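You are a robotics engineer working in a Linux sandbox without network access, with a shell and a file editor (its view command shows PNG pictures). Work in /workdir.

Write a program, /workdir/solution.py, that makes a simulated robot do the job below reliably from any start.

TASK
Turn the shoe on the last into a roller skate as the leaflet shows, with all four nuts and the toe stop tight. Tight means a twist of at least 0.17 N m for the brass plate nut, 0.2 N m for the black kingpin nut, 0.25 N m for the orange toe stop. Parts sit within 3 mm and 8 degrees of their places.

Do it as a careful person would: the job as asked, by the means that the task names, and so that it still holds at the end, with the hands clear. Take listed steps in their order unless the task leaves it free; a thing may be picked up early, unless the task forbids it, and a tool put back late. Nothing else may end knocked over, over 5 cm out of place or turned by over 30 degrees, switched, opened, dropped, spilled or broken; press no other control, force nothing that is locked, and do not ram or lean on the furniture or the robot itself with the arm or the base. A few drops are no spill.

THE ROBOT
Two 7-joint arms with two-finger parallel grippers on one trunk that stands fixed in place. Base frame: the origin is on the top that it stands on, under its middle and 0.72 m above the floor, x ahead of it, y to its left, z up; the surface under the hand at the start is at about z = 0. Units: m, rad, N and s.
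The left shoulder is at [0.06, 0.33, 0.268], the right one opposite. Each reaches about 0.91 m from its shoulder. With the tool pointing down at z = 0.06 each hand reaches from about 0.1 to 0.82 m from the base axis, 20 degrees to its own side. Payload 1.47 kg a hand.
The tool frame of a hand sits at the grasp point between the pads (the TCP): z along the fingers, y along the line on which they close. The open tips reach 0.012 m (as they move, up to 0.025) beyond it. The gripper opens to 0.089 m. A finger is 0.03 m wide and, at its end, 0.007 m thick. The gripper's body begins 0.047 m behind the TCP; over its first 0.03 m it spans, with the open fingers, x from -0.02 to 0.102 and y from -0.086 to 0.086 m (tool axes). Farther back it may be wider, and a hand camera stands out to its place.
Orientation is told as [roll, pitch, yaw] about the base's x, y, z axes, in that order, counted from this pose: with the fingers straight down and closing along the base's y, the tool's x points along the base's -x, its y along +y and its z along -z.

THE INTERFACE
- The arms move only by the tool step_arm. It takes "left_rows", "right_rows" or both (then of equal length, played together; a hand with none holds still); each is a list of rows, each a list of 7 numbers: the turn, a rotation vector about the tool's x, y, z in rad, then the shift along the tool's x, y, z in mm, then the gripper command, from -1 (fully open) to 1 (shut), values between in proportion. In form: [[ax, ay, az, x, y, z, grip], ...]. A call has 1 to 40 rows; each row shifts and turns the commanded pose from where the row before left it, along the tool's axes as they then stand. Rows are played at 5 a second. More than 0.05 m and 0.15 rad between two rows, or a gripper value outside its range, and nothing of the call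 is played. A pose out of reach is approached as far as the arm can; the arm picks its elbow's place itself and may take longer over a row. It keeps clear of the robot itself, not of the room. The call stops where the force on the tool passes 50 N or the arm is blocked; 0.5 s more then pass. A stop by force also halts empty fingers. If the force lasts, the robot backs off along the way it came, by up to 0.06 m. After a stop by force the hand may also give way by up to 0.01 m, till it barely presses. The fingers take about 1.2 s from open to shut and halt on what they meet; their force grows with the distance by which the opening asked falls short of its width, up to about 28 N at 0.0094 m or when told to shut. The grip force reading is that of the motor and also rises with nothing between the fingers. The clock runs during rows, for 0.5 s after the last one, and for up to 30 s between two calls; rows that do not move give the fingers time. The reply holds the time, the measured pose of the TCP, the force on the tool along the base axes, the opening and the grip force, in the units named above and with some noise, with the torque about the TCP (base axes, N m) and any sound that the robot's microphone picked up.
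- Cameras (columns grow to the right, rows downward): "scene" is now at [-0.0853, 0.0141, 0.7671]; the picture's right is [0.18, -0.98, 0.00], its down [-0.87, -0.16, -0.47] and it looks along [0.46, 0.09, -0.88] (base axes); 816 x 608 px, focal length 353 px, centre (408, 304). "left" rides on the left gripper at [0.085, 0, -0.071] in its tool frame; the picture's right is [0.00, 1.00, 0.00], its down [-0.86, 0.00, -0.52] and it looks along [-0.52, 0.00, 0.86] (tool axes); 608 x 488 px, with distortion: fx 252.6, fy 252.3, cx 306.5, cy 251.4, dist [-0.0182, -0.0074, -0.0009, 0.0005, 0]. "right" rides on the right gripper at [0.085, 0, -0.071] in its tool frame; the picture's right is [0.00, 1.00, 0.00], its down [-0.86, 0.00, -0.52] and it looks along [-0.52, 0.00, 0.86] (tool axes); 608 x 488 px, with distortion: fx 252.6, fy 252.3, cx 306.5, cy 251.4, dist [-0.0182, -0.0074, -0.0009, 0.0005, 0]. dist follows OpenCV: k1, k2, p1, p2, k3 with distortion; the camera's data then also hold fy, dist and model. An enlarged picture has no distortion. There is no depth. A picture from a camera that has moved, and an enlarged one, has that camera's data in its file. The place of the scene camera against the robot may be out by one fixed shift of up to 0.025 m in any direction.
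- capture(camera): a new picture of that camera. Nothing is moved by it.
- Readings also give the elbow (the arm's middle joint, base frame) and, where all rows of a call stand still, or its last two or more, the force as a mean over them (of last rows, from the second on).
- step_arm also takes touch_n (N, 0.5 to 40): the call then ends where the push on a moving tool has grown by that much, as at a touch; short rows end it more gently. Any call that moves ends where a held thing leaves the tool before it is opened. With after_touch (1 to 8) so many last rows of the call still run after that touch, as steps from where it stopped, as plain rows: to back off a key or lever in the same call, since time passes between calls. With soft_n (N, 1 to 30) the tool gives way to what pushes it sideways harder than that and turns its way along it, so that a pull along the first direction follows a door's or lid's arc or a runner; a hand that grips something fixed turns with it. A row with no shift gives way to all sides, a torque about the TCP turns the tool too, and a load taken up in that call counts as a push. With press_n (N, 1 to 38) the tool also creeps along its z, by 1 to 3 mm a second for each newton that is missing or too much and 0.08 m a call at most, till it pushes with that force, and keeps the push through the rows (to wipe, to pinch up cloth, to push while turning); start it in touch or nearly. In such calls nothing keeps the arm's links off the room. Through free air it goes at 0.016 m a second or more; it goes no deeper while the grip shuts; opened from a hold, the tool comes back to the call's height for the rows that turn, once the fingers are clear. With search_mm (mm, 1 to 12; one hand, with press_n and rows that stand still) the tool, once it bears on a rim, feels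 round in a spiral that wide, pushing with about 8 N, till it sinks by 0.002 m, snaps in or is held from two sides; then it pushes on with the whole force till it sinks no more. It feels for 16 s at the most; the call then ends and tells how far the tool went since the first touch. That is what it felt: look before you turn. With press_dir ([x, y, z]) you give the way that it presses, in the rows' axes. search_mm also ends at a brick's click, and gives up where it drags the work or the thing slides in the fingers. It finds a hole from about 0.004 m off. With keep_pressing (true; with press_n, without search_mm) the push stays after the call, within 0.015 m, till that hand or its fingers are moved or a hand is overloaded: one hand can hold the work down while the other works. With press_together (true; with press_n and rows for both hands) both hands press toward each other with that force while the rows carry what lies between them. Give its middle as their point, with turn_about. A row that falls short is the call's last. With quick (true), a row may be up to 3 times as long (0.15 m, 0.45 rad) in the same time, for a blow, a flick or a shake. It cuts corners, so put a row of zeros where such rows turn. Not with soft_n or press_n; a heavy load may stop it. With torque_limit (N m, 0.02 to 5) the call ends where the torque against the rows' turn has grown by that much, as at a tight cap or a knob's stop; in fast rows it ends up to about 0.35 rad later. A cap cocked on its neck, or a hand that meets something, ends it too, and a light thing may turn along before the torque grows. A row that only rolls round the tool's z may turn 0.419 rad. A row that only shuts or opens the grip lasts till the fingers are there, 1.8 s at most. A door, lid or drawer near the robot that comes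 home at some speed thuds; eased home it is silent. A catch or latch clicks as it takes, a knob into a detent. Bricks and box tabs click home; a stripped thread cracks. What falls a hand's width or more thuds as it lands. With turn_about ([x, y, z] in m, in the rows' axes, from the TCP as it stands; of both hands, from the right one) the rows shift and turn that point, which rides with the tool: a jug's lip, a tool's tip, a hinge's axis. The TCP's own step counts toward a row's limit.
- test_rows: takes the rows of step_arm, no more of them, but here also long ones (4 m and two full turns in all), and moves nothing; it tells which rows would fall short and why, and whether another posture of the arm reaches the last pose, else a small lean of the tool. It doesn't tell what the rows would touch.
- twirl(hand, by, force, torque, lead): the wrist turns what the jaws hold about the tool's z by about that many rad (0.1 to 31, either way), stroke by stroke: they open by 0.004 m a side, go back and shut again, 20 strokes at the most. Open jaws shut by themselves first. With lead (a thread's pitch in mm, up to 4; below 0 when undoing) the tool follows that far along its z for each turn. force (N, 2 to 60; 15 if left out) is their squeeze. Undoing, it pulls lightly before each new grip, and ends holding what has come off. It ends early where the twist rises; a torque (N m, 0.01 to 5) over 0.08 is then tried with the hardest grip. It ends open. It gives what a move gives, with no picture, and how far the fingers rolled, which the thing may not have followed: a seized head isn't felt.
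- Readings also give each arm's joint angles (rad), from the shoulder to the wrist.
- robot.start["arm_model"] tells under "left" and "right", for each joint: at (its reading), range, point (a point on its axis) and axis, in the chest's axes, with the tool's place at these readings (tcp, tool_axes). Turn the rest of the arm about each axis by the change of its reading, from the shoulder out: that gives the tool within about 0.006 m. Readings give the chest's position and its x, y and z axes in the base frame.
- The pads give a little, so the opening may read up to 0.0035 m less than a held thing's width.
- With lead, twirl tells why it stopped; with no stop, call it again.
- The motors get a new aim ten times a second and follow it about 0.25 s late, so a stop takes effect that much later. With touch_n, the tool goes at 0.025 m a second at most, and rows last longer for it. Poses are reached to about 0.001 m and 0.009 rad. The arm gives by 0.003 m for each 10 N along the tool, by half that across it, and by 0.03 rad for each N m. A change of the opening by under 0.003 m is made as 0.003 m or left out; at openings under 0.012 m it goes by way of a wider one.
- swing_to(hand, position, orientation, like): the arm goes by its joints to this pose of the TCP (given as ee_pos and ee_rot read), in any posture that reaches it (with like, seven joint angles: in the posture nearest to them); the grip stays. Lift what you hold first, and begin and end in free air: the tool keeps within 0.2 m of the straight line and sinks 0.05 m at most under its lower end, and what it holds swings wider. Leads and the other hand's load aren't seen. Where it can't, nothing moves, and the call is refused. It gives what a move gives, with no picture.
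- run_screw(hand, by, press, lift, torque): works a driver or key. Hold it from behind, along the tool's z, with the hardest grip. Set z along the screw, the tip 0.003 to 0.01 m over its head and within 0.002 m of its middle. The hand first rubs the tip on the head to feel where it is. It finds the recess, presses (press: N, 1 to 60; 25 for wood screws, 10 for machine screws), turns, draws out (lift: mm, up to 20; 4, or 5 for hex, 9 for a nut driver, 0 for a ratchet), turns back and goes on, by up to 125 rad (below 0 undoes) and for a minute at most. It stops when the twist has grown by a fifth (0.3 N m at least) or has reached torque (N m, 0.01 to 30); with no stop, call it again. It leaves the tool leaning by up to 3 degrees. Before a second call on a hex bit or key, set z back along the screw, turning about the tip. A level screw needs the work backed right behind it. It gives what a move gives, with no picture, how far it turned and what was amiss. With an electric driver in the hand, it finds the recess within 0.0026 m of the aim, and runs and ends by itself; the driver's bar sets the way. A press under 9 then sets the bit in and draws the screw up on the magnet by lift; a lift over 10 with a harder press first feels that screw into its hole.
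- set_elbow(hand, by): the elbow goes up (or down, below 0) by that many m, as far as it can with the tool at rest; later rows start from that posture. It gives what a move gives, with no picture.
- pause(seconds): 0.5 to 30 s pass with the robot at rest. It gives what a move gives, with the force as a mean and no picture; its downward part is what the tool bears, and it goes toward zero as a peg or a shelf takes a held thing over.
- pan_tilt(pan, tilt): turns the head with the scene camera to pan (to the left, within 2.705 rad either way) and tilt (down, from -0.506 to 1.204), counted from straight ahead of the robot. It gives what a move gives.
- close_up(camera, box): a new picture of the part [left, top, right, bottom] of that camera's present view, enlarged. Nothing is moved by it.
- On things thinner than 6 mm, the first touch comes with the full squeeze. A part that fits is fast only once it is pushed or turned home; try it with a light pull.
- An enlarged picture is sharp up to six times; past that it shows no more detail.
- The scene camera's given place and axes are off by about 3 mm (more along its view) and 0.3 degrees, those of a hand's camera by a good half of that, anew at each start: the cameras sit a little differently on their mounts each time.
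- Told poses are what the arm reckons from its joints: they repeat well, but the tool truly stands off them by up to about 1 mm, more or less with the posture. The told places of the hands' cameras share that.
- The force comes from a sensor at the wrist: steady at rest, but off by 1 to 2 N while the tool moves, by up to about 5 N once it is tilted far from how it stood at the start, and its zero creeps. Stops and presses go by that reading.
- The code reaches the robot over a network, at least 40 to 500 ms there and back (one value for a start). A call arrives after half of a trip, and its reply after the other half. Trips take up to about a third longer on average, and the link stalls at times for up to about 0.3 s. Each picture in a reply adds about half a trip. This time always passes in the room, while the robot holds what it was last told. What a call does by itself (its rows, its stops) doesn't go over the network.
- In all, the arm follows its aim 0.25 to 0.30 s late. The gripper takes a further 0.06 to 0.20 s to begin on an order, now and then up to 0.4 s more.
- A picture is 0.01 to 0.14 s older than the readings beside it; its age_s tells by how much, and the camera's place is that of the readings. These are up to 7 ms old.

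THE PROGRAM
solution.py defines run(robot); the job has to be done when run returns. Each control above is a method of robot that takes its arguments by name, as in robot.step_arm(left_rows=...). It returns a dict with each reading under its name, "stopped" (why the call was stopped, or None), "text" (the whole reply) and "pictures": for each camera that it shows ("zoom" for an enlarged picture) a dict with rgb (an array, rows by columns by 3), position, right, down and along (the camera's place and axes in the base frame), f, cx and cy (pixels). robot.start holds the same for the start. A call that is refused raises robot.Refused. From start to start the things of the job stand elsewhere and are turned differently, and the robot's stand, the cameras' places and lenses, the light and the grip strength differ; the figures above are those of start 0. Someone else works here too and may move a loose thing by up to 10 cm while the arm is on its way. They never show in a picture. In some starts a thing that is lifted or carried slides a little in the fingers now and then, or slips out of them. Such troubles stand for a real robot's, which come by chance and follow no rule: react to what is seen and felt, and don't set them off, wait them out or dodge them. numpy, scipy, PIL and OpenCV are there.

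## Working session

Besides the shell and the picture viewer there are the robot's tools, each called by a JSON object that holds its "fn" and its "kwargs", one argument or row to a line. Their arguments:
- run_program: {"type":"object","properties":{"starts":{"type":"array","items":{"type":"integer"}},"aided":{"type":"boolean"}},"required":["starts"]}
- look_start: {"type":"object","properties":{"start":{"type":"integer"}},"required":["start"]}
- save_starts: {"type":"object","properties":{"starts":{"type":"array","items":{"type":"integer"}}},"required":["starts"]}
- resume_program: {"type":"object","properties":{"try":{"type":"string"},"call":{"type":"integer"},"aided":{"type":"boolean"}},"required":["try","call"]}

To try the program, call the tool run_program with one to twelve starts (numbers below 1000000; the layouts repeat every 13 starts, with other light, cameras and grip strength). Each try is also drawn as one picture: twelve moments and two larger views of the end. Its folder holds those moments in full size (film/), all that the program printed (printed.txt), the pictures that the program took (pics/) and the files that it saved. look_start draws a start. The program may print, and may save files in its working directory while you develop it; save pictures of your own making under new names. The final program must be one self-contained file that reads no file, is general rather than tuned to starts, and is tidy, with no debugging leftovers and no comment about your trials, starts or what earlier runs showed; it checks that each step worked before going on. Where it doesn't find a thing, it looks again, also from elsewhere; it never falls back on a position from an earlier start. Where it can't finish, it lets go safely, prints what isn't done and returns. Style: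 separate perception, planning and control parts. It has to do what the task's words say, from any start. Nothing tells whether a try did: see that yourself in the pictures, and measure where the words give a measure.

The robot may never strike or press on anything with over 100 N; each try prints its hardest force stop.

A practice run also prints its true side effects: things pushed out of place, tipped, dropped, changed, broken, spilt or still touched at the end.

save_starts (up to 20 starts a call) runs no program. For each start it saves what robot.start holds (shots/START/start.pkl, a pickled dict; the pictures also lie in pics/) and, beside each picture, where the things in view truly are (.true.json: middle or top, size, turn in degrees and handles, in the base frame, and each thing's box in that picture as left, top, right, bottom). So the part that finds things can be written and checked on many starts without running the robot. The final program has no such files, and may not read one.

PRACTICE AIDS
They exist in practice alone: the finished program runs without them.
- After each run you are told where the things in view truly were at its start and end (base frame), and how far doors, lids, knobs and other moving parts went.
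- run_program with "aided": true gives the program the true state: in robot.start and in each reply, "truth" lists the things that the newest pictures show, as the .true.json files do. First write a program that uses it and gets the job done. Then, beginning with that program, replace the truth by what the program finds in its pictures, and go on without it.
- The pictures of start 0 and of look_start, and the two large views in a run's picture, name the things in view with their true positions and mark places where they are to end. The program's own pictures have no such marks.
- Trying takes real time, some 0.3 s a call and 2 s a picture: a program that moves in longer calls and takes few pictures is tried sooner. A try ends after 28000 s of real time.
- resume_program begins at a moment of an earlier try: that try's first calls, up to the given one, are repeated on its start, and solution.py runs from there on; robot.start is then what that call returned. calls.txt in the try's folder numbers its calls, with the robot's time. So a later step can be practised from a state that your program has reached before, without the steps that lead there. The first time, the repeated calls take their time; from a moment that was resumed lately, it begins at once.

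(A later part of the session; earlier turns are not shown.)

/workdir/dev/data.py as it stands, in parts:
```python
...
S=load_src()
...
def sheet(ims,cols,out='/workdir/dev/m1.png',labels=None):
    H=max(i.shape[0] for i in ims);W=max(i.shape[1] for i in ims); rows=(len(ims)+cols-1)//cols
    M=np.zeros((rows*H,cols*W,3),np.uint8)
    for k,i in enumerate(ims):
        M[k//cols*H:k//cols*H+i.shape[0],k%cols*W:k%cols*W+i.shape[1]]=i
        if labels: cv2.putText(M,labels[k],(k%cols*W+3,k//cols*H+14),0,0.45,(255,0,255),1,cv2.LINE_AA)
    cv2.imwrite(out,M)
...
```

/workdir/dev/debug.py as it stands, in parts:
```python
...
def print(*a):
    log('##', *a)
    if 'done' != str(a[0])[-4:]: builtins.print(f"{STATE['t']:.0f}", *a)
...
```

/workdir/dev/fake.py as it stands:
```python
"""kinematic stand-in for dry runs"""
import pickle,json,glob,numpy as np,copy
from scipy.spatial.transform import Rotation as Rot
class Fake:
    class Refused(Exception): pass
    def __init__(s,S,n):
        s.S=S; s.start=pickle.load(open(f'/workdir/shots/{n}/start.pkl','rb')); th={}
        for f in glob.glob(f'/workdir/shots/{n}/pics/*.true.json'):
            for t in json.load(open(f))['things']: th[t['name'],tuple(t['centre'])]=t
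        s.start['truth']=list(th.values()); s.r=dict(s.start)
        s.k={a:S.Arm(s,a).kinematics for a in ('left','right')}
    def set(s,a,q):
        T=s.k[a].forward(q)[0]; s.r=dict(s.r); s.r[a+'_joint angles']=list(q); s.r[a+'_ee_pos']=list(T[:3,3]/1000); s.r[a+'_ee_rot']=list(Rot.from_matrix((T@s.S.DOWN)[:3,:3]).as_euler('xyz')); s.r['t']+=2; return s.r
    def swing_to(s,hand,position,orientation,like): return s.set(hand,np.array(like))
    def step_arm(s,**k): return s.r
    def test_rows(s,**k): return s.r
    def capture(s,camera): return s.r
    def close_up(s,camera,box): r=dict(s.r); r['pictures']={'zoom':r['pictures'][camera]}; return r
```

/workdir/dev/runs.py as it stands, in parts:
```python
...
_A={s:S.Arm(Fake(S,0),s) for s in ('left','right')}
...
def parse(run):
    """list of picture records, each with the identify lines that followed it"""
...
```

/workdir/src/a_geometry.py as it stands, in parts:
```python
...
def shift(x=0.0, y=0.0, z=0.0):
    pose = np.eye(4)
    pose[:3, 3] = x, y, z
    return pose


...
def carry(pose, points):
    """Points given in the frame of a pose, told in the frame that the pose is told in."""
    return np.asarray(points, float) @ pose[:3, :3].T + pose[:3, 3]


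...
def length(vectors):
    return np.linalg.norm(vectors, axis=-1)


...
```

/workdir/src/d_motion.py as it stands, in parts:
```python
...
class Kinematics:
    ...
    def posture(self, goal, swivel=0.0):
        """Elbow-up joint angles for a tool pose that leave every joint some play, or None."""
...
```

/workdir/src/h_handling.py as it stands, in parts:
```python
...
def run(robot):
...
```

```bash
cd /workdir; grep -v "capture\|close_up" runs/017_start50/log.txt | cut -c1-200 | awk '/plate: done/{f=1} f' | head -70
```

```text
[86 134] ## plate: done
[87 138]   . swing r 0  [ 231.2 -575.8  320.2] [ -0.   0. 125.] F [ 0.   0.3 -0.1] Tz 0.0 w 45.6 j7 0.0 
[88 142]   . swing l 0  [227.3 231.4 116.4] [ 0. -0. 40.] F [ 0.1  0.2 -0.1] Tz 0.0 w 35.5 j7 -1.89 
[90 142] identify 6 at [195.  204.3  17. ] x1 -> brass nut [194.2 204.8  17. ] tilt 0 hd 0 q 0.91 ERR [-0.8  0.8  0. ] true tilt 0 yaw 168.0 cpu 0.2
[90 142] best_grasp L brass nut c 2.2 at [195.7 207.4  38.2] tilt 0 lean 0 held [ 3.   0.  21.2] op 33 cpu 2.3
[91 147]   . step_ l 1  [227.3 231.5 116.4] [ 0. -0. 40.] F [ 0.3  0.2 -0.1] Tz 0.0 w 32.4 j7 -1.89 
[92 147]   . swing_to REFUSED it found no way there; nothing moved
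[93 150]   . swing l 0  [284.2 197.7 319.6] [-0.  0. 41.] F [0.1 0.  0.1] Tz 0.0 w 32.4 j7 -1.89 
[94 150]   . swing_to REFUSED it found no way there; nothing moved
[95 152]   . swing l 0  [252.8 154.8 319.5] [ 0. -0. 12.] F [0.1 0.  0.3] Tz -0.01 w 32.4 j7 -2.2 
[96 152]   . swing_to REFUSED it found no way there; nothing moved
[96 152] best_grasp L brass nut c 2.2 at [194.9 207.7  38.2] tilt 0 lean 0 held [ 3.   0.  21.2] op 33 cpu 1.6
[97 152]   . swing_to REFUSED it found no way there; nothing moved
[98 155]   . swing l 0  [253.  155.  319.6] [-0. -0. 12.] F [0.1 0.  0. ] Tz 0.0 w 32.4 j7 -2.2 
[99 155]   . swing_to REFUSED it found no way there; nothing moved
[100 157]   . swing l 0  [253.  155.  319.5] [ 0. -0. 27.] F [0.  0.  0.2] Tz -0.01 w 32.4 j7 -1.94 
[101 157]   . swing_to REFUSED it found no way there; nothing moved
[101 157] best_grasp L brass nut c 3.4 at [191.6 195.1  38.2] tilt 0 lean 0 held [-10.    0.   21.2] op 33 cpu 2.9
[102 157]   . swing_to REFUSED it found no way there; nothing moved
[103 162]   . swing l 0  [253.  155.  319.5] [-0.  0. 27.] F [-0.1  0.3  0.2] Tz 0.0 w 32.4 j7 -1.94 
[104 162]   . swing_to REFUSED it found no way there; nothing moved
[105 164]   . swing l 0  [241.6 143.7 319.8] [-0. -0. 28.] F [ 0.3  0.2 -0.2] Tz -0.01 w 32.4 j7 -1.85 
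[106 164]   . swing_to REFUSED it found no way there; nothing moved
[106 164] best_grasp L brass nut c 3.4 at [189.2 196.1  38.2] tilt 0 lean 0 held [-10.    0.   21.2] op 33 cpu 3.5
[107 164]   . swing_to REFUSED it found no way there; nothing moved
[108 169]   . swing l 0  [241.7 143.8 319.9] [-0.  0. 28.] F [ 0.1  0.1 -0.1] Tz -0.01 w 32.4 j7 -1.85 
[109 169]   . swing_to REFUSED it found no way there; nothing moved
[110 171]   . swing l 0  [240.6 142.7 319.6] [-0. -0. 12.] F [0.1 0.2 0.1] Tz 0.0 w 32.4 j7 -2.12 
[111 171]   . swing_to REFUSED it found no way there; nothing moved
[111 171] best_grasp L brass nut c 2.2 at [196.3 206.9  38.2] tilt 0 lean 0 held [ 3.   0.  21.2] op 33 cpu 2.1
[112 171]   . swing_to REFUSED it found no way there; nothing moved
[113 175]   . swing l 0  [240.6 142.7 319.5] [-0.  0. 13.] F [ 0.2  0.1 -0.1] Tz 0.0 w 32.4 j7 -2.11 
[114 175]   . swing_to REFUSED it found no way there; nothing moved
[115 177]   . swing l 0  [252.8 155.4 320. ] [-0.  0. -3.] F [ 0.  -0.2 -0.3] Tz -0.01 w 32.4 j7 -2.46 
[116 177]   . swing_to REFUSED it found no way there; nothing moved
[116 177] best_grasp L brass nut c 2.8 at [190.7 202.8  38.2] tilt 0 lean 0 held [-4.   0.  21.2] op 33 cpu 3.1
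[117 177]   . swing_to REFUSED it found no way there; nothing moved
[118 182]   . swing l 0  [252.7 155.6 319.7] [-0.  0. -3.] F [ 0.4  0.2 -0.1] Tz 0.0 w 32.4 j7 -2.46 
[119 182]   . swing_to REFUSED it found no way there; nothing moved
[120 184]   . swing l 0  [246.3 148.5 319.7] [ -0.   0. -18.] F [ 0.1  0.  -0.1] Tz 0.0 w 32.4 j7 -2.68 
[121 184]   . swing_to REFUSED it found no way there; nothing moved
[121 184] best_grasp L brass nut c 3.3 at [190.3 203.8  38.2] tilt 0 lean 0 held [-4.   0.  21.2] op 33 cpu 3.8
[122 184]   . swing_to REFUSED it found no way there; nothing moved
[123 189]   . swing l 0  [246.3 148.5 319.7] [ -0.   0. -18.] F [ 0.   0.1 -0.3] Tz 0.0 w 32.4 j7 -2.67 
[124 189]   . swing_to REFUSED it found no way there; nothing moved
[125 191]   . swing l 0  [246.9 148.8 319.5] [ -0.   0. -30.] F [ 0.1  0.3 -0.2] Tz 0.0 w 32.4 j7 -2.88 
[126 191]   . swing_to REFUSED it found no way there; nothing moved
[126 191] best_grasp L brass nut c 4.2 at [190.1 203.7  40. ] tilt 15 lean 15 held [-10.    0.   21.2] op 33 cpu 4.9
[127 198]   . swing l 0  [211.5 209.6 122.2] [ 0. 15. 15.] F [0.2 0.2 0.5] Tz 0.0 w 32.4 j7 -2.49 
[128 198] identify 6 at [194.2 204.8  17. ] x2 -> brass nut [194.4 204.7  17. ] tilt 0 hd 0 q 0.84 ERR [-0.6  0.7  0. ] true tilt 0 yaw 168.0 cpu 0.3
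[128 198] best_grasp L brass nut c 4.0 at [190.3 203.7  40. ] tilt 15 lean 15 held [-10.    0.   21.2] op 33 cpu 3.7
[128 198] ## brass nut at the heel: there is no way to take the brass nut
[129 204]   . step_ l 1  [211.4 210.1 141.9] [ 0. 15. 15.] F [0.1 0.1 0.2] Tz -0.01 w 32.4 j7 -2.47 
[130 206]   . swing l 0  [263.2 168.1 320. ] [ 0. -0.  0.] F [ 0.1  0.  -0.3] Tz 0.0 w 32.4 j7 -2.46 
[131 207]   . swing l 0  [265.4   7.  261. ] [0. 0. 0.] F [0.4 0.1 0.3] Tz 0.0 w 32.4 j7 -2.14 
[133 212]   . swing l 0  [265.8   7.4 260.7] [  0.  -0. 180.] F [0. 0. 0.] Tz 0.0 w 32.4 j7 0.99 
[134 212] measure_plate [1.1 0.3 0. ] -0.20 cpu 0.3
[135 216]   . swing l 0  [260.4 164.3 319.8] [  0.   0. -80.] F [0.2 0.2 0.1] Tz 0.0 w 32.4 j7 2.4 
[136 218]   . swing l 0  [212.2 204.7 116.3] [  0.   0. -80.] F [0.1 0.3 0.2] Tz 0.0 w 32.4 j7 2.41 
[138 218] identify 6 at [204.9 246.1  17. ] x1 -> brass nut [204.1 246.5  17. ] tilt 0 hd 0 q 1.00 ERR [-0.9  0.5  0. ] true tilt 0 yaw -174.0 cpu 0.2
[138 218] best_grasp L brass nut c 4.1 at [203.1 250.5  40. ] tilt 15 lean 15 held [-10.    0.   21.2] op 33 cpu 8.4
[139 229]   . swing l 0  [208.7 229.3 122.1] [  0.  15. -75.] F [0.2 0.1 0.5] Tz 0.02 w 32.4 j7 2.63 
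[140 229] identify 6 at [204.1 246.5  17. ] x2 -> brass nut [204.3 246.4  17. ] tilt 0 hd 0 q 0.93 ERR [-0.7  0.4  0. ] true tilt 0 yaw -174.0 cpu 0.4
[140 229] best_grasp L brass nut c 4.0 at [203.2 250.5  40. ] tilt 15 lean 15 held [-10.    0.   21.2] op 33 cpu 3.3
[142 235]   . step_ l 2  [206.2 239.7  83.1] [  0.  15. -75.] F [0.  0.2 0.5] Tz 0.02 w 32.4 j7 2.63 
[143 237]   . step_ l 4 tou7 [203.9 246.7  53.5] [  0.  15. -75.] F [0.3 0.3 0.3] Tz 0.02 w 32.4 j7 2.64 
[144 239]   . step_ l 5 tou4 [203.3 251.   40.7] [  0.  15. -75.] F [0.3 0.  0.5] Tz 0.02 w 32.4 j7 2.64 
[145 240]   . step_ l 1  [203.3 250.9  40.8] [  0.  15. -75.] F [ 0.3 -0.2  0.6] Tz 0.02 w 20.7 j7 2.64 
[146 242]   . step_ l 2 tou15 [202.8 250.6  54.9] [  0.  15. -75.] F [ 0.   0.3 -0.6] Tz 0.01 w 20.7 j7 2.62 
[147 243]   . step_ l 3  [203.  250.6 100.2] [  0.  15. -75.] F [ 0.4  0.  -0.1] Tz 0.02 w 20.7 j7 2.6 
```

```bash
cd /workdir; grep -v "capture\|close_up" runs/017_start50/log.txt | cut -c1-200 | awk '/brass nut at the heel: done/{f=1} f' | grep -v "swing l 0" | awk '/REFUSED/{n++; next} {print}' | head -64; grep -c REFUSED runs/017_start*/log.txt
```

```text
[197 366] ## brass nut at the heel: done
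[201 371] identify 6 at [194.4 204.7  17. ] x1 -> brass nut [194.3 204.7  17. ] tilt 0 hd 0 q 0.87 ERR [-0.7  0.7  0. ] true tilt 0 yaw 168.0 cpu 0.2
[201 371] best_grasp L brass nut c 2.2 at [191.3 204.7  38.2] tilt 0 lean 0 held [ 3.   0.  21.2] op 33 cpu 3.8
[202 379]   . step_ l 1  [227.5 232.1 115.9] [ 0. -0. 40.] F [ 0.2 -0.2  0.3] Tz 0.0 w 32.4 j7 -1.9 
[207 385] best_grasp L brass nut c 2.2 at [191.4 203.9  38.2] tilt 0 lean 0 held [ 3.   0.  21.2] op 33 cpu 2.8
[212 391] best_grasp L brass nut c 2.2 at [191.7 203.2  38.2] tilt 0 lean 0 held [ 3.   0.  21.2] op 33 cpu 2.9
[217 398] best_grasp L brass nut c 2.2 at [192.2 202.6  38.2] tilt 0 lean 0 held [ 3.   0.  21.2] op 33 cpu 2.9
[222 405] best_grasp L brass nut c 2.2 at [192.8 202.1  38.2] tilt 0 lean 0 held [ 3.   0.  21.2] op 33 cpu 3.1
[227 412] best_grasp L brass nut c 2.2 at [193.5 201.8  38.2] tilt 0 lean 0 held [ 3.   0.  21.2] op 33 cpu 3.3
[232 419] best_grasp L brass nut c 2.2 at [194.3 201.7  38.2] tilt 0 lean 0 held [ 3.   0.  21.2] op 33 cpu 3.4
[237 426] best_grasp L brass nut c 2.2 at [195.1 201.8  38.2] tilt 0 lean 0 held [ 3.   0.  21.2] op 33 cpu 3.5
[242 433] best_grasp L brass nut c 2.2 at [195.8 202.1  38.2] tilt 0 lean 0 held [ 3.   0.  21.2] op 33 cpu 3.5
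[242 433] ## brass nut at the toe: there is no way to take the brass nut
[246 444] measure_plate [1.1 1.1 0. ] -0.53 cpu 0.3
[247 444] find_on_pin brass nut at the toe [ 0.3 -0.2 -1.1] [0.2 0.3 0. ] q 0.13 ERR [-1.1 43.4 -0.3] true tilt 0 yaw 169.0 cpu 0.2
[249 448] find_on_pin brass nut at the toe [-0.1 -0.2  0.3] [ 0.3 -0.1 -0. ] q 0.03 ERR [-1.1 43.8  1.1] true tilt 0 yaw 169.0 cpu 0.2
[251 453] find_on_pin brass nut at the toe [-0.1  0.2 -0.7] [-0.2 -0.2 -0. ] q 0.18 ERR [-0.7 43.8  0.1] true tilt 0 yaw 169.0 cpu 0.2
[254 456] identify 6 at [278.  422.6  20. ] x1 -> None cpu 0.5
[257 461] identify 1 at [ 286.  -237.4   20. ] x1 -> None cpu 0.3
[258 461] identify 1 at [ 238.  -251.4   20. ] x1 -> None cpu 0.4
[259 461] identify 6 at [ 166.  -161.4   20. ] x1 -> None cpu 0.6
[262 468] identify 6 at [ 196.  -185.4   20. ] x1 -> black nut [ 198.6 -194.1   24.2] tilt 79 hd -84 q 0.54 ERR [ -85.4 -382.1    7.2] true tilt 0 yaw -131.0 cpu 0.8
[264 476]   . swing r 0  [ 360.2 -345.2  279.5] [  -0.   -0. -100.] F [-0.6  0.3 -0.2] Tz -0.01 w 45.6 j7 -1.44 
[266 476] identify 1 at [ 374.1 -269.3   20. ] x1 -> None cpu 0.4
[267 480]   . swing r 0  [ 272.2 -254.9  278.9] [  0.  -0. -60.] F [-0.6 -0.3 -0.1] Tz 0.01 w 45.6 j7 -1.75 
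[269 480] identify 1 at [ 302.1 -233.3   20. ] x1 -> None cpu 0.4
[270 480] identify 1 at [ 254.1 -247.3   20. ] x1 -> None cpu 0.4
[271 480] identify 1 at [ 314.1 -191.3   20. ] x1 -> None cpu 0.4
[272 480] identify 1 at [ 118.1 -197.3   20. ] x1 -> None cpu 0.4
[273 480] identify 1 at [ 382.1 -263.3   20. ] x1 -> None cpu 0.4
[274 480] identify 1 at [ 196.1 -323.3   20. ] x1 -> None cpu 0.4
[275 480] identify 6 at [ 306.1 -271.3   20. ] x1 -> black nut [ 305.7 -285.3   24.7] tilt 71 hd -78 q 0.59 ERR [  21.7 -473.3    7.7] true tilt 0 yaw -131.0 cpu 0.5
[276 480] identify 6 at [ 264.1 -283.3   20. ] x1 -> black nut [ 266.9 -295.5   24.7] tilt 71 hd -78 q 0.76 ERR [ -17.1 -483.5    7.7] true tilt 0 yaw -131.0 cpu 0.5
[277 491]   . swing r 0  [ 418.6 -105.9  278.4] [   0.   -0. -120.] F [-0.7 -0.1 -0.9] Tz 0.02 w 46.0 j7 -0.49 
[279 491] identify 6 at [ 280.1 -263.3   20. ] x1 -> None cpu 0.8
[280 497]   . swing r 0  [ 231.5 -576.   319.7] [ -0.  -0. 125.] F [-0.5  0.3  0. ] Tz 0.01 w 45.6 j7 0.01 
[285 502] identify 6 at [455.5 272.1  17. ] x1 -> red cushion [454.7 272.6  17. ] tilt 0 hd 0 q 0.84 ERR [-1.3  0.6  0. ] true tilt 0 yaw 19.0 cpu 0.2
[286 502] identify 6 at [352.6 238.1  17.3] x1 -> black nut [351.5 238.3  17.3] tilt 0 hd 0 q 0.97 ERR [-1.5  0.3  0.3] true tilt 0 yaw 141.0 cpu 0.3
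[287 502] identify 6 at [340.5 192.2  17. ] x1 -> white cushion [339.8 192.6  17. ] tilt 0 hd 0 q 0.68 ERR [-1.2  0.6  0. ] true tilt 0 yaw 145.0 cpu 0.8
[288 502] identify 6 at [274.2 437.6  10.9] x1 -> white cushion [273.8 439.1  11.5] tilt 83 hd 80 q 0.47 ERR [-1.2  1.1  0.5] true tilt 90 yaw 0.0 cpu 0.5
[289 502] identify 6 at [286.6 319.   21. ] x1 -> retainer [285.4 319.3  21. ] tilt 0 hd 0 q 0.71 ERR [-1.6  0.3  0. ] true tilt 0 yaw 90.0 cpu 0.5
[290 502] identify 6 at [286.4 381.   21. ] x1 -> retainer [285.5 381.4  21. ] tilt 0 hd 0 q 0.79 ERR [-1.5  0.4  0. ] true tilt 0 yaw 90.0 cpu 0.5
[291 502] identify 6 at [302.  384.6  20. ] x1 -> black nut [291.4 381.1  24.8] tilt 0 hd 0 q 0.53 ERR [-61.6 143.1   7.8] true tilt 0 yaw 141.0 cpu 0.7
[294 513] identify 6 at [195.8 307.   17. ] x1 -> red cushion [195.2 307.7  17. ] tilt 0 hd 0 q 0.95 ERR [-0.8  0.7  0. ] true tilt 0 yaw 35.0 cpu 0.2
[295 513] identify 6 at [351.5 238.3  17.3] x1 -> black nut [351.9 238.9  17.3] tilt 0 hd 0 q 1.15 ERR [-1.1  0.9  0.3] true tilt 0 yaw 141.0 cpu 0.2
[296 513] identify 6 at [194.3 204.7  17. ] x1 -> brass nut [194.1 204.9  17. ] tilt 0 hd 0 q 0.96 ERR [-0.9  0.9  0. ] true tilt 0 yaw 168.0 cpu 0.2
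[297 513] identify 6 at [283.6 188.2  17.3] x1 -> black nut [283.  189.   17.3] tilt 0 hd 0 q 0.99 ERR [-1.   1.   0.3] true tilt 0 yaw -131.0 cpu 0.3
[298 513] identify 6 at [339.8 192.6  17. ] x1 -> None cpu 0.8
[299 513] identify 6 at [285.4 319.3  21. ] x1 -> retainer [286.3 319.9  21. ] tilt 0 hd 0 q 0.75 ERR [-0.7  0.9  0. ] true tilt 0 yaw 90.0 cpu 0.7
[300 513] identify 6 at [285.5 381.4  21. ] x1 -> retainer [286.4 381.9  21. ] tilt 0 hd 0 q 0.78 ERR [-0.6  0.9  0. ] true tilt 0 yaw 90.0 cpu 0.5
[301 513] identify 6 at [262.  422.6  20. ] x1 -> None cpu 0.5
[302 513] identify 6 at [332.  196.6  20. ] x1 -> None cpu 0.7
[303 513] identify 6 at [164.  308.6  20. ] x1 -> None cpu 0.5
[306 528] identify 6 at [334.  -25.4  20. ] x1 -> None cpu 0.5
[307 528] identify 6 at [334.   -9.4  20. ] x1 -> None cpu 0.5
[308 528] identify 6 at [336.   20.6  20. ] x1 -> None cpu 0.5
[311 534] identify 6 at [195.2 307.7  17. ] x1 -> red cushion [194.5 308.7  17. ] tilt 0 hd 0 q 0.94 ERR [-1.5  1.7  0. ] true tilt 0 yaw 35.0 cpu 0.3
[312 534] identify 6 at [351.9 238.9  17.3] x1 -> black nut [351.7 239.7  17.3] tilt 0 hd 0 q 1.15 ERR [-1.3  1.7  0.3] true tilt 0 yaw 141.0 cpu 0.3
[313 534] identify 6 at [194.1 204.9  17. ] x1 -> brass nut [193.6 205.6  17. ] tilt 0 hd 0 q 1.10 ERR [-1.4  1.6  0. ] true tilt 0 yaw 168.0 cpu 0.3
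[314 534] identify 6 at [286.3 319.9  21. ] x1 -> black nut [284.9 314.2  24.8] tilt 0 hd 0 q 0.43 ERR [-68.1  76.2   7.8] true tilt 0 yaw 141.0 cpu 0.9
[315 534] identify 6 at [ 326.  -249.4   20. ] x1 -> None cpu 0.8
[316 534] identify 6 at [258.  -55.4 160. ] x1 -> None cpu 0.0
[317 534] identify 6 at [292.  102.6 160. ] x1 -> None cpu 0.5
[318 534] identify 6 at [290.  -35.4 160. ] x1 -> brass nut [290.3 -23.6 162.1] tilt 81 hd -1 q 0.55 ERR [24.3 13.4  0.1] true tilt 0 yaw 169.0 cpu 0.4
runs/017_start39/log.txt:3
runs/017_start40/log.txt:6
runs/017_start41/log.txt:1
runs/017_start42/log.txt:0
runs/017_start43/log.txt:6
runs/017_start44/log.txt:12
runs/017_start45/log.txt:0
runs/017_start46/log.txt:0
runs/017_start47/log.txt:0
runs/017_start48/log.txt:9
runs/017_start50/log.txt:45
runs/017_start51/log.txt:15
```

```bash
cd /workdir; sed -n 90,96p runs/017_start50/calls.txt | cut -c1-400; for s in 39 40 41 43 44 48 51; do echo "== $s"; grep -B2 -A1 REFUSED runs/017_start$s/log.txt | grep -v "capture\|close_up\|^--" | cut -c1-130 | head -9; done
```

```text
90 143.1 s close_up
91 147.4 s step_arm
92 149.8 s swing_to
93 151.6 s swing_to
94 155.2 s swing_to
95 157.2 s swing_to
96 162.0 s swing_to
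== 39
[158 273] best_grasp L brass nut c 5.4 at [174.6 226.6  39.4] tilt 8 lean 8 held [-10.    0.   21.2] op 33 cpu 10.7
[159 288]   . step_ l 1  [234.5 239.7 175.8] [ 0.  0. 20.] F [-0.5 -0.3  0.5] Tz -0.02 w 32.4 j7 -2.31 
[160 288]   . swing_to REFUSED it found no way there; nothing moved
[161 290]   . swing l 0  [291.  210.3 320.5] [ 0.  0. 20.] F [-0.5  0.   0.1] Tz -0.03 w 32.4 j7 -2.32 
[162 290]   . swing_to REFUSED it found no way there; nothing moved
[163 295]   . swing l 0  [246.4 148.3 319.9] [   0.    0. -117.] F [-0.6 -0.2  0.3] Tz -0.02 w 32.4 j7 1.88 
[164 295]   . swing_to REFUSED it found no way there; nothing moved
[164 295] best_grasp L brass nut c 6.0 at [176.4 226.9  39.4] tilt 8 lean 8 held [-10.    0.   21.2] op 33 cpu 6.7
== 40
[444 761]   . step_ l 1  [208.6 291.  176.9] [-0.  0. 60.] F [-0.3  0.6  0.1] Tz -0.01 w 36.9 j7 -1.82 
[445 763]   . swing l 0  [311.8 263.5 320.5] [ 0. -0. 61.] F [-0.4  0.2  0.3] Tz 0.0 w 36.9 j7 -1.82 
[446 763]   . swing_to REFUSED it found no way there; nothing moved
[447 764]   . swing l 0  [311.4 263.6 320.1] [ 0. -0. 61.] F [-0.2  0.5  0.2] Tz 0.0 w 36.9 j7 -1.82 
[448 764]   . swing_to REFUSED it found no way there; nothing moved
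[449 767]   . swing l 0  [272.7 180.8 320. ] [ -0.   0. 122.] F [0.  0.7 0.4] Tz -0.01 w 36.9 j7 -0.41 
[450 767]   . swing_to REFUSED it found no way there; nothing moved
[450 767] best_grasp L black nut c 5.2 at [185.2 240.4  39.8] tilt 8 lean 8 held [-4.   0.  23.3] op 37 cpu 5.1
[451 773]   . swing l 0  [272.9 180.9 320. ] [ -0.   0. 122.] F [-0.1  0.7  0.5] Tz 0.0 w 36.9 j7 -0.41 
== 41
[164 281]   . step_ l 2 tou15 [365.6 497.1  44.7] [-0. 60. 88.] F [-0.4  1.3  2.3] Tz 0.05 w 20.9 j7 -2.8 
[165 283]   . step_ l 3  [365.7 496.9  89.6] [-0. 60. 88.] F [-0.3  1.3  2.2] Tz 0.05 w 20.9 j7 -2.76 
[166 283]   . swing_to REFUSED it found no way there; nothing moved
[167 285]   . swing l 0  [365.6 496.7 320. ] [ 0.  0. 51.] F [ 0.  -0.6 -0.2] Tz 0.0 w 20.9 j7 -2.74 
== 43
[431 712] best_grasp L white cushion c 3.4 at [223.  250.2  38.7] tilt 0 lean 0 held [-10.    0.   21.7] op 34 cpu 6.4
[432 721]   . step_ l 1  [245.4 277.8 116.3] [ 0.  0. 40.] F [-0.1 -0.4  0.8] Tz 0.0 w 33.6 j7 -2.16 
[433 721]   . swing_to REFUSED it found no way there; nothing moved
[434 722]   . swing l 0  [310.6 260.3 320.4] [ 0.  0. 41.] F [ 0.1 -0.5  0.5] Tz -0.01 w 33.6 j7 -2.17 
[435 722]   . swing_to REFUSED it found no way there; nothing moved
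[436 726]   . swing l 0  [293.4 215.5 319.8] [ -0.  -0. 131.] F [-0.1 -0.4  0.8] Tz 0.01 w 33.6 j7 -0.39 
[437 726]   . swing_to REFUSED it found no way there; nothing moved
[437 726] best_grasp L white cushion c 3.8 at [222.6 247.6  38.7] tilt 0 lean 0 held [-10.    0.   21.7] op 34 cpu 4.5
[438 726]   . swing_to REFUSED it found no way there; nothing moved
== 44
[535 963] identify 2 at [230.7 237.   17.3] x1 -> black nut [230.5 237.3  17.3] tilt 0 hd 0 q 0.45 ERR [0.5 0.3 0.3] true tilt 0 y
[535 963] best_grasp L black nut c 3.8 at [225.5 246.   38.6] tilt 0 lean 0 held [-10.    0.   21.3] op 37 cpu 4.7
[536 963]   . swing_to REFUSED it found no way there; nothing moved
[537 976]   . swing l 0  [292.2 212.4 320. ] [   0.    0. -108.] F [0.  0.1 0. ] Tz -0.01 w 36.7 j7 1.72 
[538 976]   . swing_to REFUSED it found no way there; nothing moved
[539 977]   . swing l 0  [292.1 212.4 320.1] [   0.    0. -108.] F [ 0.2  0.2 -0.1] Tz -0.01 w 36.7 j7 1.71 
[540 978]   . swing l 0  [292.1 212.4 320. ] [   0.    0. -108.] F [0.4 0.2 0.1] Tz -0.01 w 36.7 j7 1.71 
[541 979]   . swing l 0  [292.1 212.4 320. ] [   0.    0. -108.] F [0.3 0.2 0.2] Tz -0.01 w 36.7 j7 1.71 
[542 979]   . swing_to REFUSED it found no way there; nothing moved
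== 48
[354 556] best_grasp L white cushion c 4.6 at [176.7 230.5  39.8] tilt 8 lean 8 held [10.   0.  21.7] op 34 cpu 9.5
[355 569]   . step_ l 1  [248.2 283.9 115.6] [-0.  0. 40.] F [ 0.3  0.1 -0.2] Tz 0.02 w 34.3 j7 -2.2 
[356 569]   . swing_to REFUSED it found no way there; nothing moved
[357 570]   . swing l 0  [312.4 267.5 320.1] [-0.  0. 40.] F [0.2 0.1 0.3] Tz 0.02 w 34.3 j7 -2.19 
[358 570]   . swing_to REFUSED it found no way there; nothing moved
[359 574]   . swing l 0  [266.1 170.9 319.5] [ -0.  -0. 123.] F [ 0.   0.1 -0.2] Tz 0.01 w 34.3 j7 -0.35 
[360 574]   . swing_to REFUSED it found no way there; nothing moved
[360 574] best_grasp L white cushion c 5.1 at [183.7 230.6  38.9] tilt 8 lean 8 held [ 3.   0.  21.7] op 34 cpu 6.0
[361 581]   . swing l 0  [271.9 178.3 320.3] [ -0.   0. 136.] F [0.6 0.  0. ] Tz 0.01 w 34.3 j7 -0.14 
== 51
[411 724] best_grasp L black nut c 6.0 at [194.9 242.1  39.8] tilt 8 lean 8 held [-10.    0.   21.3] op 37 cpu 8.7
[412 735]   . step_ l 1  [263.8 290.3 116.3] [-0.  0. 40.] F [-0.7  0.5 -0.2] Tz 0.01 w 36.7 j7 -2.23 
[413 735]   . swing_to REFUSED it found no way there; nothing moved
[414 738]   . swing l 0  [315.  280.3 320. ] [ 0. -0. 41.] F [-0.8  0.3 -0.4] Tz -0.01 w 36.7 j7 -2.23 
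[415 738]   . swing_to REFUSED it found no way there; nothing moved
[416 744]   . swing l 0  [273.6 180.8 320. ] [   0.    0. -101.] F [-0.9  0.1 -0.2] Tz 0.0 w 36.7 j7 1.98 
[417 744]   . swing_to REFUSED it found no way there; nothing moved
[417 744] best_grasp L black nut c 5.7 at [196.6 242.8  39.8] tilt 8 lean 8 held [-10.    0.   21.3] op 37 cpu 5.1
[418 744]   . swing_to REFUSED it found no way there; nothing moved
```

```bash
cd /workdir/dev; sed -n 1,40p data.py; cat t_plan.py; cat runs.py
```

```text
"""offline access to the data set"""
import glob,json,cv2,numpy as np,types,sys,time,pickle,os
def load_src():
    S=types.ModuleType('S'); sys.modules['S']=S
    for f in sorted(glob.glob('/workdir/src/*.py')): exec(compile(open(f).read(),f,'exec'),S.__dict__)
    return S
S=load_src()
def raw(f):
    d=json.load(open(f[:-4]+'.json')); d['rgb']=cv2.imread(f)[...,::-1].copy(); return d
STARTS=[13,14,15,16,17,18,19,20,21,22,24,25]
def entries(n):
    m=json.load(open(f'/workdir/runs/013_start{n}/meta.json'))
    fs=sorted(f for f in glob.glob(f'/workdir/runs/013_start{n}/pics/*.png') if not f.split('/')[-1].startswith('000'))
    assert len(fs)==len(m)
    for e,f in zip(m,fs): e['file']=f; e['tool']=np.array(e['tool']); e['start']=n
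    return m
CAL=pickle.load(open('/workdir/dev/cal.pkl','rb')) if os.path.exists('/workdir/dev/cal.pkl') else {}
TINT={}
def tint(n,side):
    if (n,side) not in TINT: TINT[n,side]=1.0; TINT[n,side]=S.board_tint(pic([e for e in entries(n) if e['side']==side and e['tag']=='shoe'][0]),S.Ground(shoe_of(n)))
    return TINT[n,side]
def pic(e,cal=True,screens=True):
    if e['cam']=='scene': return S.Picture(raw(e['file']))
    err=CAL.get((e['start'],e['side']),{'e':np.zeros(3)})['e'] if cal else np.zeros(3)
    w=round(e['w'])
    return S.Picture(raw(e['file']),e['tool'][:3,:3]@err,tint(e['start'],e['side']),[(S.hand_shape(w,w),e['tool'])]+([] if e['tag']=='studs' else [(S.SHOE,shoe_of(e['start']))]) if screens else [])
def draw(p,things,crop=None,size=400,col=(0,0,255)):
    im=np.clip(p.rgb[...,::-1],0,255).astype(np.uint8).copy()
    uv=[p.project(S.carry(T,p.edges_of(sh,T)[0])) for sh,T in things]
    al=np.concatenate(uv) if uv else np.zeros((0,2))
    if crop and len(al):
        c=(al.min(0)+al.max(0))/2; h=(al.max(0)-al.min(0)).max()/2*crop
        k=size/(2*h); M=np.array([[k,0,size/2-k*c[0]],[0,k,size/2-k*c[1]]]); im=cv2.warpAffine(im,M,(size,size),flags=cv2.INTER_CUBIC); al=al@M[:,:2].T+M[:,2]
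    for u in al: cv2.circle(im,(int(u[0]*8),int(u[1]*8)),7,col,-1,cv2.LINE_AA,3)
    return im
def sheet(ims,cols,out='/workdir/dev/m1.png',labels=None):
    H=max(i.shape[0] for i in ims);W=max(i.shape[1] for i in ims); rows=(len(ims)+cols-1)//cols
    M=np.zeros((rows*H,cols*W,3),np.uint8)
    for k,i in enumerate(ims):
        M[k//cols*H:k//cols*H+i.shape[0],k%cols*W:k%cols*W+i.shape[1]]=i
from data import *
from fake import Fake
np.set_printoptions(precision=1,suppress=True,linewidth=190)
F='/workdir/dev/poses.pkl'
if not os.path.exists(F):
    P={}
    for n in STARTS:
        g=S.Ground(shoe_of(n)); P[n]=[]
        for t,w,zs in groups(n):
            part=getattr(S,NAMES[t['name']]); c=np.array(t['centre'])*1000
            rough=S.shift(*c)@S.turn(S.Z,0 if part in S.ROUND else t['yaw'])
            th=S.locate(part,rough,[pic(e) for e in zs],g)
            P[n].append((NAMES[t['name']],th.pose,th.quality))
    pickle.dump(P,open(F,'wb'))
P=pickle.load(open(F,'rb'))
only=[int(a) for a in sys.argv[1:]] or STARTS
for n in only:
    r=Fake(S,n%13); arms=[S.Arm(r,s) for s in ('left','right')]
    sc=S.Scene(shoe_of(n),[a.kinematics.shoulder for a in arms]); sc.loose=[S.Thing(getattr(S,k),T,q) for k,T,q in P[n]]
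    print('LAYOUT',n%13,len(sc.loose))
    for seat in S.LEAFLET:
        if not sc.lying(seat.part): sc.fitted.append(seat); continue
        th=sc.lying(seat.part)[0]; out=[]; t0=time.time()
        for a in sorted(arms,key=lambda a:abs(a.kinematics.shoulder[1]-th.place[1])):
            room=S.Room(a.kinematics,sc.ground,sc.solids([x for x in sc.loose if x is not th])+[(arms[a is arms[0]].parked,np.eye(4))])
            q=a.kinematics.raised(a.kinematics.posture(S.shift(*th.place[:2],320)@S.DOWN) if 0 else S.parking(a.kinematics),320)
            g=S.best_grasp(room,th,seat,sc.place_for(seat),q)
            if g is None: out.append(a.side+' none'); continue
            s=next(S.seatings(room,seat,sc.place_for(seat),g.load,q),None)
            d='direct' if s else 'put' if next(S.put_downs(room,g.load,th.place),None) else 'STUCK'
            hand=S.hand_shape(round(g.load.width),round(g.opening))
            out.append(f"{a.side[0]} c{g.cost:.1f} tilt{S.tilt_of(g.tool@S.DOWN):.0f} lean{S.tilt_of(S.inverse(g.load.pose)@S.DOWN):.0f} at{g.load.place} op{g.opening:.0f} sw{g.ready[2]:.1f} gap{room.clearance(hand.solids,g.tool):.1f} {d}"+(f" sg{room.clearance(S.hand_shape(round(th.part.width),round(th.part.width+6)).solids,s[0]):.1f}" if s else ''))
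            if g.cost<5: break
        if len(out)>1 or S.tilt_of(th.pose)>1 and th.part is not S.TRUCK or g.cost>4: print(' ',seat.name[:14],th.place,f'{S.tilt_of(th.pose):.0f}',' | '.join(out),f'{time.time()-t0:.1f}s')
        sc.loose.remove(th); sc.fitted.append(seat)
"""offline access to the pictures of logged runs"""
from data import *
import re
np.set_printoptions(precision=1,suppress=True,linewidth=190)
from fake import Fake
_A={s:S.Arm(Fake(S,0),s) for s in ('left','right')}
def vec(s): return np.array([float(x) for x in s.split()])
def parse(run):
    """list of picture records, each with the identify lines that followed it"""
    n=int(run.split('start')[1]); d=f'/workdir/runs/{run}'
    fs=sorted((f for f in glob.glob(d+'/pics/*.png') if not f.split('/')[-1].startswith('000')),key=lambda f:int(f.split('/')[-1].split('_')[0]))
    recs=[]; side=None; tool={}; w={'left':89,'right':89}; cam={'left':np.zeros(3),'right':np.zeros(3)}; done=0
    for line in open(d+'/log.txt'):
        m=re.match(r'\[(\d+) (\d+)\]\s+(.*)',line)
        if not m: continue
        c,t,rest=int(m[1]),int(m[2]),m[3]
        k=re.match(r'\. (swing|step_) ([lr]) \d+ [^\[]*\[([^\]]*)\] \[([^\]]*)\].* w ([\d.]+)',rest)
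        if k:
            side={'l':'left','r':'right'}[k[2]]; T=S.shift(*vec(k[3])); T[:3,:3]=S.Rotation.from_euler('xyz',vec(k[4]),degrees=True).as_matrix(); tool[side]=T@S.DOWN; w[side]=float(k[5])
        elif rest.startswith(('. capture','. close_up')):
            recs.append(dict(call=c,t=t,side=side,tool=tool.get(side),w=w[side] if side else 89,cam=cam[side].copy() if side else 0,wide='capture' in rest,ids=[],run=run,n=n,done=done))
        elif rest.startswith('calibrate'): cam[side]=vec(re.search(r'cam \[([^\]]*)\]',rest)[1])
        elif rest.startswith(('identify','find_')) and recs: recs[-1]['ids'].append(rest)
        elif rest.endswith(': done'): done+=1
    # pictures also come with moves; keep those of the same kind in order
    zs=[f for f in fs if 'zoom' in f]; k=0
    for r in recs:
        if not r['wide']: r['file']=zs[k]; k+=1
    assert k==len(zs),(k,len(zs))
    ws=[f for f in fs if 'zoom' not in f]; k=0
    for r in recs:
        if r['wide']: r['file']=ws[k]; k+=1
    assert k==len(ws),(k,len(ws))
    tints={}
    for r in recs:
        if r['wide'] and r['side'] and r['side'] not in tints:
            r['tint']=1.0; t=S.board_tint(picture(r),S.Ground(shoe_of(n))); tints[r['side']]=1.0 if t is None else t
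        r['tint']=tints.get(r['side'],1.0)
    return recs
def picture(r,more=()):
    w=round(r['w']); sc=S.Scene(shoe_of(r['n']),[a.kinematics.shoulder for a in _A.values()])
    return S.Picture(raw(r['file']),r['tool'][:3,:3]@r['cam'],r['tint'],[(S.hand_shape(w,w),r['tool']),*sc.solids([]),*more])
```

```bash
cd /workdir/dev; cat > t_ref.py <<'E'
from runs import *
np.set_printoptions(precision=2,suppress=True,linewidth=190)
k=_A['left'].kinematics
print(k.low,k.high)
def show(tag,p,rot):
    T=S.shift(*p); T[:3,:3]=S.Rotation.from_euler('xyz',rot,degrees=True).as_matrix(); T=T@S.DOWN
    out=[]
    for sw in (0,.95,-.95):
        q=k.posture(T,sw); out.append(None if q is None else q)
    w=S.carry(T,S.WRIST)-k.shoulder
    print(tag,p,'r',round(S.length((np.array(p)-k.shoulder)[:2])),'wrist',round(S.length(w)),*out)
show('ref50',(195.7,207.4,123),(0,0,40))
show('ref43',(223,250,123),(0,0,130))
show('ref44',(225.5,246,123),(0,0,-108))
show('ok50 ',(211.5,209.6,122.2),(0,15,15))
show('ok50 ',(208.7,229.3,122.1),(0,15,-75))
show('ok50 ',(227.3,231.4,116.4),(0,0,40))
show('ok50 ',(212.2,204.7,116.3),(0,0,-80))
for z in (38,80,123,180):
  show('z',(195.7,207.4,z),(0,0,40))
E
python3 t_ref.py; cd ..; for s in 39 40 43 44 48 51; do grep -A12 REFUSED runs/017_start$s/log.txt | grep -v "REFUSED\|close_up\|capture" | grep -v " 3[12][09]\.. *\]" | grep "swing\|best_gr" | tail -4| cut -c1-140; echo; done
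```

```text
[164 295] best_grasp L brass nut c 6.0 at [176.4 226.9  39.4] tilt 8 lean 8 held [-10.    0.   21.2] op 33 cpu 6.7
[166 311]   . swing l 0  [176.4 214.6 123.3] [ -0.   8. -90.] F [-0.7 -0.2  0.1] Tz -0.03 w 32.4 j7 -2.95 
[167 311] best_grasp L brass nut c 5.3 at [175.7 226.7  39.4] tilt 8 lean 8 held [-10.    0.   21.2] op 33 cpu 5.6

[450 767] best_grasp L black nut c 5.2 at [185.2 240.4  39.8] tilt 8 lean 8 held [-4.   0.  23.3] op 37 cpu 5.1
[455 775] best_grasp L black nut c 5.5 at [181.  240.1  40.6] tilt 15 lean 15 held [ 3.   0.  23.3] op 37 cpu 5.8
[456 784]   . swing l 0  [199.9 251.4 122.9] [  -0.  -15. -150.] F [-0.6  0.4 -0.2] Tz 0.02 w 36.9 j7 -0.05 
[457 784] best_grasp L black nut c 5.1 at [180.9 239.4  40.6] tilt 15 lean 15 held [ 3.   0.  23.3] op 37 cpu 4.8

[437 726] best_grasp L white cushion c 3.8 at [222.6 247.6  38.7] tilt 0 lean 0 held [-10.    0.   21.7] op 34 cpu 4.5
[442 734] best_grasp L white cushion c 4.5 at [206.1 250.2  39.8] tilt 8 lean 8 held [10.   0.  21.7] op 34 cpu 5.2
[443 741]   . swing l 0  [218.  250.1 124.2] [ -0.  -8. 180.] F [-0.1 -0.2  0.4] Tz -0.01 w 33.6 j7 -0.38 
[444 741] best_grasp L white cushion c 4.2 at [206.1 249.9  39.8] tilt 8 lean 8 held [10.   0.  21.7] op 34 cpu 4.9

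[564 1009] best_grasp L black nut c 5.9 at [232.1 240.   40.6] tilt 15 lean 15 held [ 3.   0.  23.3] op 37 cpu 5.7
[565 1017]   . swing l 0  [243.1 259.2 122.3] [   0.  -15. -120.] F [ 0.4  0.3 -0.1] Tz -0.02 w 36.7 j7 1.77 
[566 1017] best_grasp L black nut c 4.8 at [229.9 235.3  40.7] tilt 20 lean 20 held [10.   0.  21.3] op 37 cpu 3.9
[574 1034]   . swing l 0  [267.8  91.9 255.7] [  -0.  -20. -120.] F [ 0.5  0.4 -0.2] Tz -0.02 w 24.8 j7 1.54 

[367 584] best_grasp L white cushion c 5.9 at [189.9 234.2  39.9] tilt 8 lean 8 held [-4.   0.  23.7] op 34 cpu 7.5
[374 597] best_grasp L white cushion c 6.6 at [188.2 233.2  40.3] tilt 20 lean 20 held [ 3.   0.  23.7] op 34 cpu 9.1
[375 608]   . swing l 0  [213.  247.9 119.4] [   0.  -20. -150.] F [ 0.1 -0.4  1.4] Tz 0.01 w 34.3 j7 0.61 
[376 608] best_grasp L white cushion c 6.4 at [188.2 233.1  40.3] tilt 20 lean 20 held [ 3.   0.  23.7] op 34 cpu 8.5

[435 781] best_grasp L black nut c 6.4 at [191.7 237.9  39.8] tilt 8 lean 8 held [-10.    0.   21.3] op 37 cpu 6.9
[440 790] best_grasp L black nut c 8.9 at [191.5 236.1  39.8] tilt 8 lean 8 held [10.   0.  21.3] op 37 cpu 9.8
[442 807]   . swing l 0  [203.5 236.6 123.6] [  0.  -8. 180.] F [-0.8  0.1 -0.2] Tz 0.0 w 36.7 j7 -0.32 
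[443 807] best_grasp L black nut c 6.1 at [191.4 235.8  39.8] tilt 8 lean 8 held [10.   0.  21.3] op 37 cpu 6.3
Traceback (most recent call last):
  File "/workdir/dev/t_ref.py", line 3, in <module>
    k=_A['left'].kinematics
      ^^
NameError: name '_A' is not defined
```

```bash
cd /workdir/dev; sed -i 's/^from runs import \*/from runs import *\nfrom runs import _A/' t_ref.py; cat >> t_ref.py <<'E'
show('ok39',(176.4,214.6,123.3),(0,8,-90))
show('ok40',(199.9,251.4,122.9),(0,-15,-150))
show('ok43',(218,250.1,124.2),(0,-8,180))
show('ok44',(243.1,259.2,122.3),(0,-15,-120))
show('ok48',(213,247.9,119.4),(0,-20,-150))
show('ok51',(203.5,236.6,123.6),(0,-8,180))
E
python3 t_ref.py
```

```text
[-3.05 -2.02 -3.05 -0.05 -3.05 -1.66 -3.05] [3.05 2.06 3.05 3.16 3.05 3.11 3.05]
ref50 (195.7, 207.4, 123) r 183 wrist 210 None [-0.21 -1.62  0.95  3.02  0.96  1.69 -2.55] [ 1.68 -1.62 -0.95  3.02 -0.96  1.69 -0.87]
ref43 (223, 250, 123) r 182 wrist 208 None [-0.49 -1.64  0.95  3.02  0.96  1.71 -1.26] [ 1.4  -1.64 -0.95  3.02 -0.96  1.71  0.43]
ref44 (225.5, 246, 123) r 186 wrist 212 [ 0.47 -1.07  0.    3.11 -0.    1.1   1.73] [-0.47 -1.59  0.95  3.01  0.96  1.67  0.9 ] [ 1.41 -1.59 -0.95  3.01 -0.96  1.67  2.56]
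ok50  (211.5, 209.6, 122.2) r 194 wrist 255 [ 0.48 -0.73  0.    2.95  0.19  1.13 -2.5 ] None [ 1.36 -1.12 -0.95  2.91 -0.61  1.3  -1.79]
ok50  (208.7, 229.3, 122.1) r 180 wrist 250 [ 0.76 -0.77  0.    2.96 -0.15  1.17  2.66] [-0.13 -1.17  0.95  2.92  0.64  1.39  1.94] [ 1.75 -1.22 -0.95  2.88 -0.84  1.64 -2.92]
ok50  (227.3, 231.4, 116.4) r 194 wrist 217 [ 0.53 -0.98  0.    3.1  -0.    1.03 -1.91] [-0.34 -1.44  0.95  3.01  0.94  1.52 -2.68] [ 1.41 -1.44 -0.95  3.01 -0.94  1.52 -1.14]
ok50  (212.2, 204.7, 116.3) r 197 wrist 219 [ 0.69 -0.96  0.    3.09 -0.    1.01  2.44] [-0.18 -1.42  0.95  3.01  0.94  1.5   1.67] None
z (195.7, 207.4, 38) r 183 wrist 184 None None None
z (195.7, 207.4, 80) r 183 wrist 192 None None None
z (195.7, 207.4, 123) r 183 wrist 210 None [-0.21 -1.62  0.95  3.02  0.96  1.69 -2.55] [ 1.68 -1.62 -0.95  3.02 -0.96  1.69 -0.87]
z (195.7, 207.4, 180) r 183 wrist 243 [ 0.73 -1.14  0.    2.96 -0.    1.32 -1.71] None None
ok39 (176.4, 214.6, 123.3) r 164 wrist 215 [ 0.9  -1.04  0.    3.08 -0.09  1.22  2.51] [-0.01 -1.53  0.95  3.01  0.81  1.63  1.67] [ 1.93 -1.63 -0.95  2.97 -0.93  1.87 -2.91]
ok40 (199.9, 251.4, 122.9) r 161 wrist 222 [ 0.26 -0.96  0.    3.05  0.19  1.24  0.7 ] [-0.79 -1.53  0.95  2.94  0.92  1.91 -0.11] [ 1.11 -1.39 -0.95  3.   -0.67  1.49  1.5 ]
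ok43 (218, 250.1, 124.2) r 177 wrist 232 [ 0.4  -0.92  0.    3.03  0.06  1.16  0.38] [-0.58 -1.44  0.95  2.94  0.88  1.69 -0.42] [ 1.33 -1.4  -0.95  2.96 -0.8   1.56  1.17]
ok44 (243.1, 259.2, 122.3) r 196 wrist 235 [ 0.12 -0.85  0.    3.02  0.27  1.09  1.02] [-0.92 -1.38  0.95  2.92  1.01  1.76  0.32] [ 0.93 -1.24 -0.95  2.99 -0.65  1.27  1.78]
ok48 (213, 247.9, 119.4) r 174 wrist 244 [ 0.2  -0.76  0.    2.97  0.25  1.2   0.61] [-0.79 -1.21  0.95  2.89  0.87  1.72 -0.05] [ 1.05 -1.13 -0.95  2.95 -0.53  1.32  1.31]
ok51 (203.5, 236.6, 123.6) r 171 wrist 225 [ 0.49 -0.97  0.    3.05  0.07  1.18  0.46] [-0.5  -1.51  0.95  2.95  0.9   1.75 -0.36] [ 1.41 -1.45 -0.95  2.98 -0.81  1.59  1.28]
```

```bash
cd /workdir/dev; cat > t_v1.py <<'E'
from runs import *
ims=[];lab=[]
def add(run,calls):
    R=parse(run)
    for r in R:
        if r['call'] in calls and not r['wide']:
            im=cv2.imread(r['file']); ims.append(cv2.resize(im,(500,400))); lab.append(f"{run[-2:]} {r['call']}")
add('017_start47',(748,760,799,802)); add('017_start39',(319,329,333,341,371))
sheet(ims,3,labels=lab)
E
python3 t_v1.py
```

```text
(no output)
```

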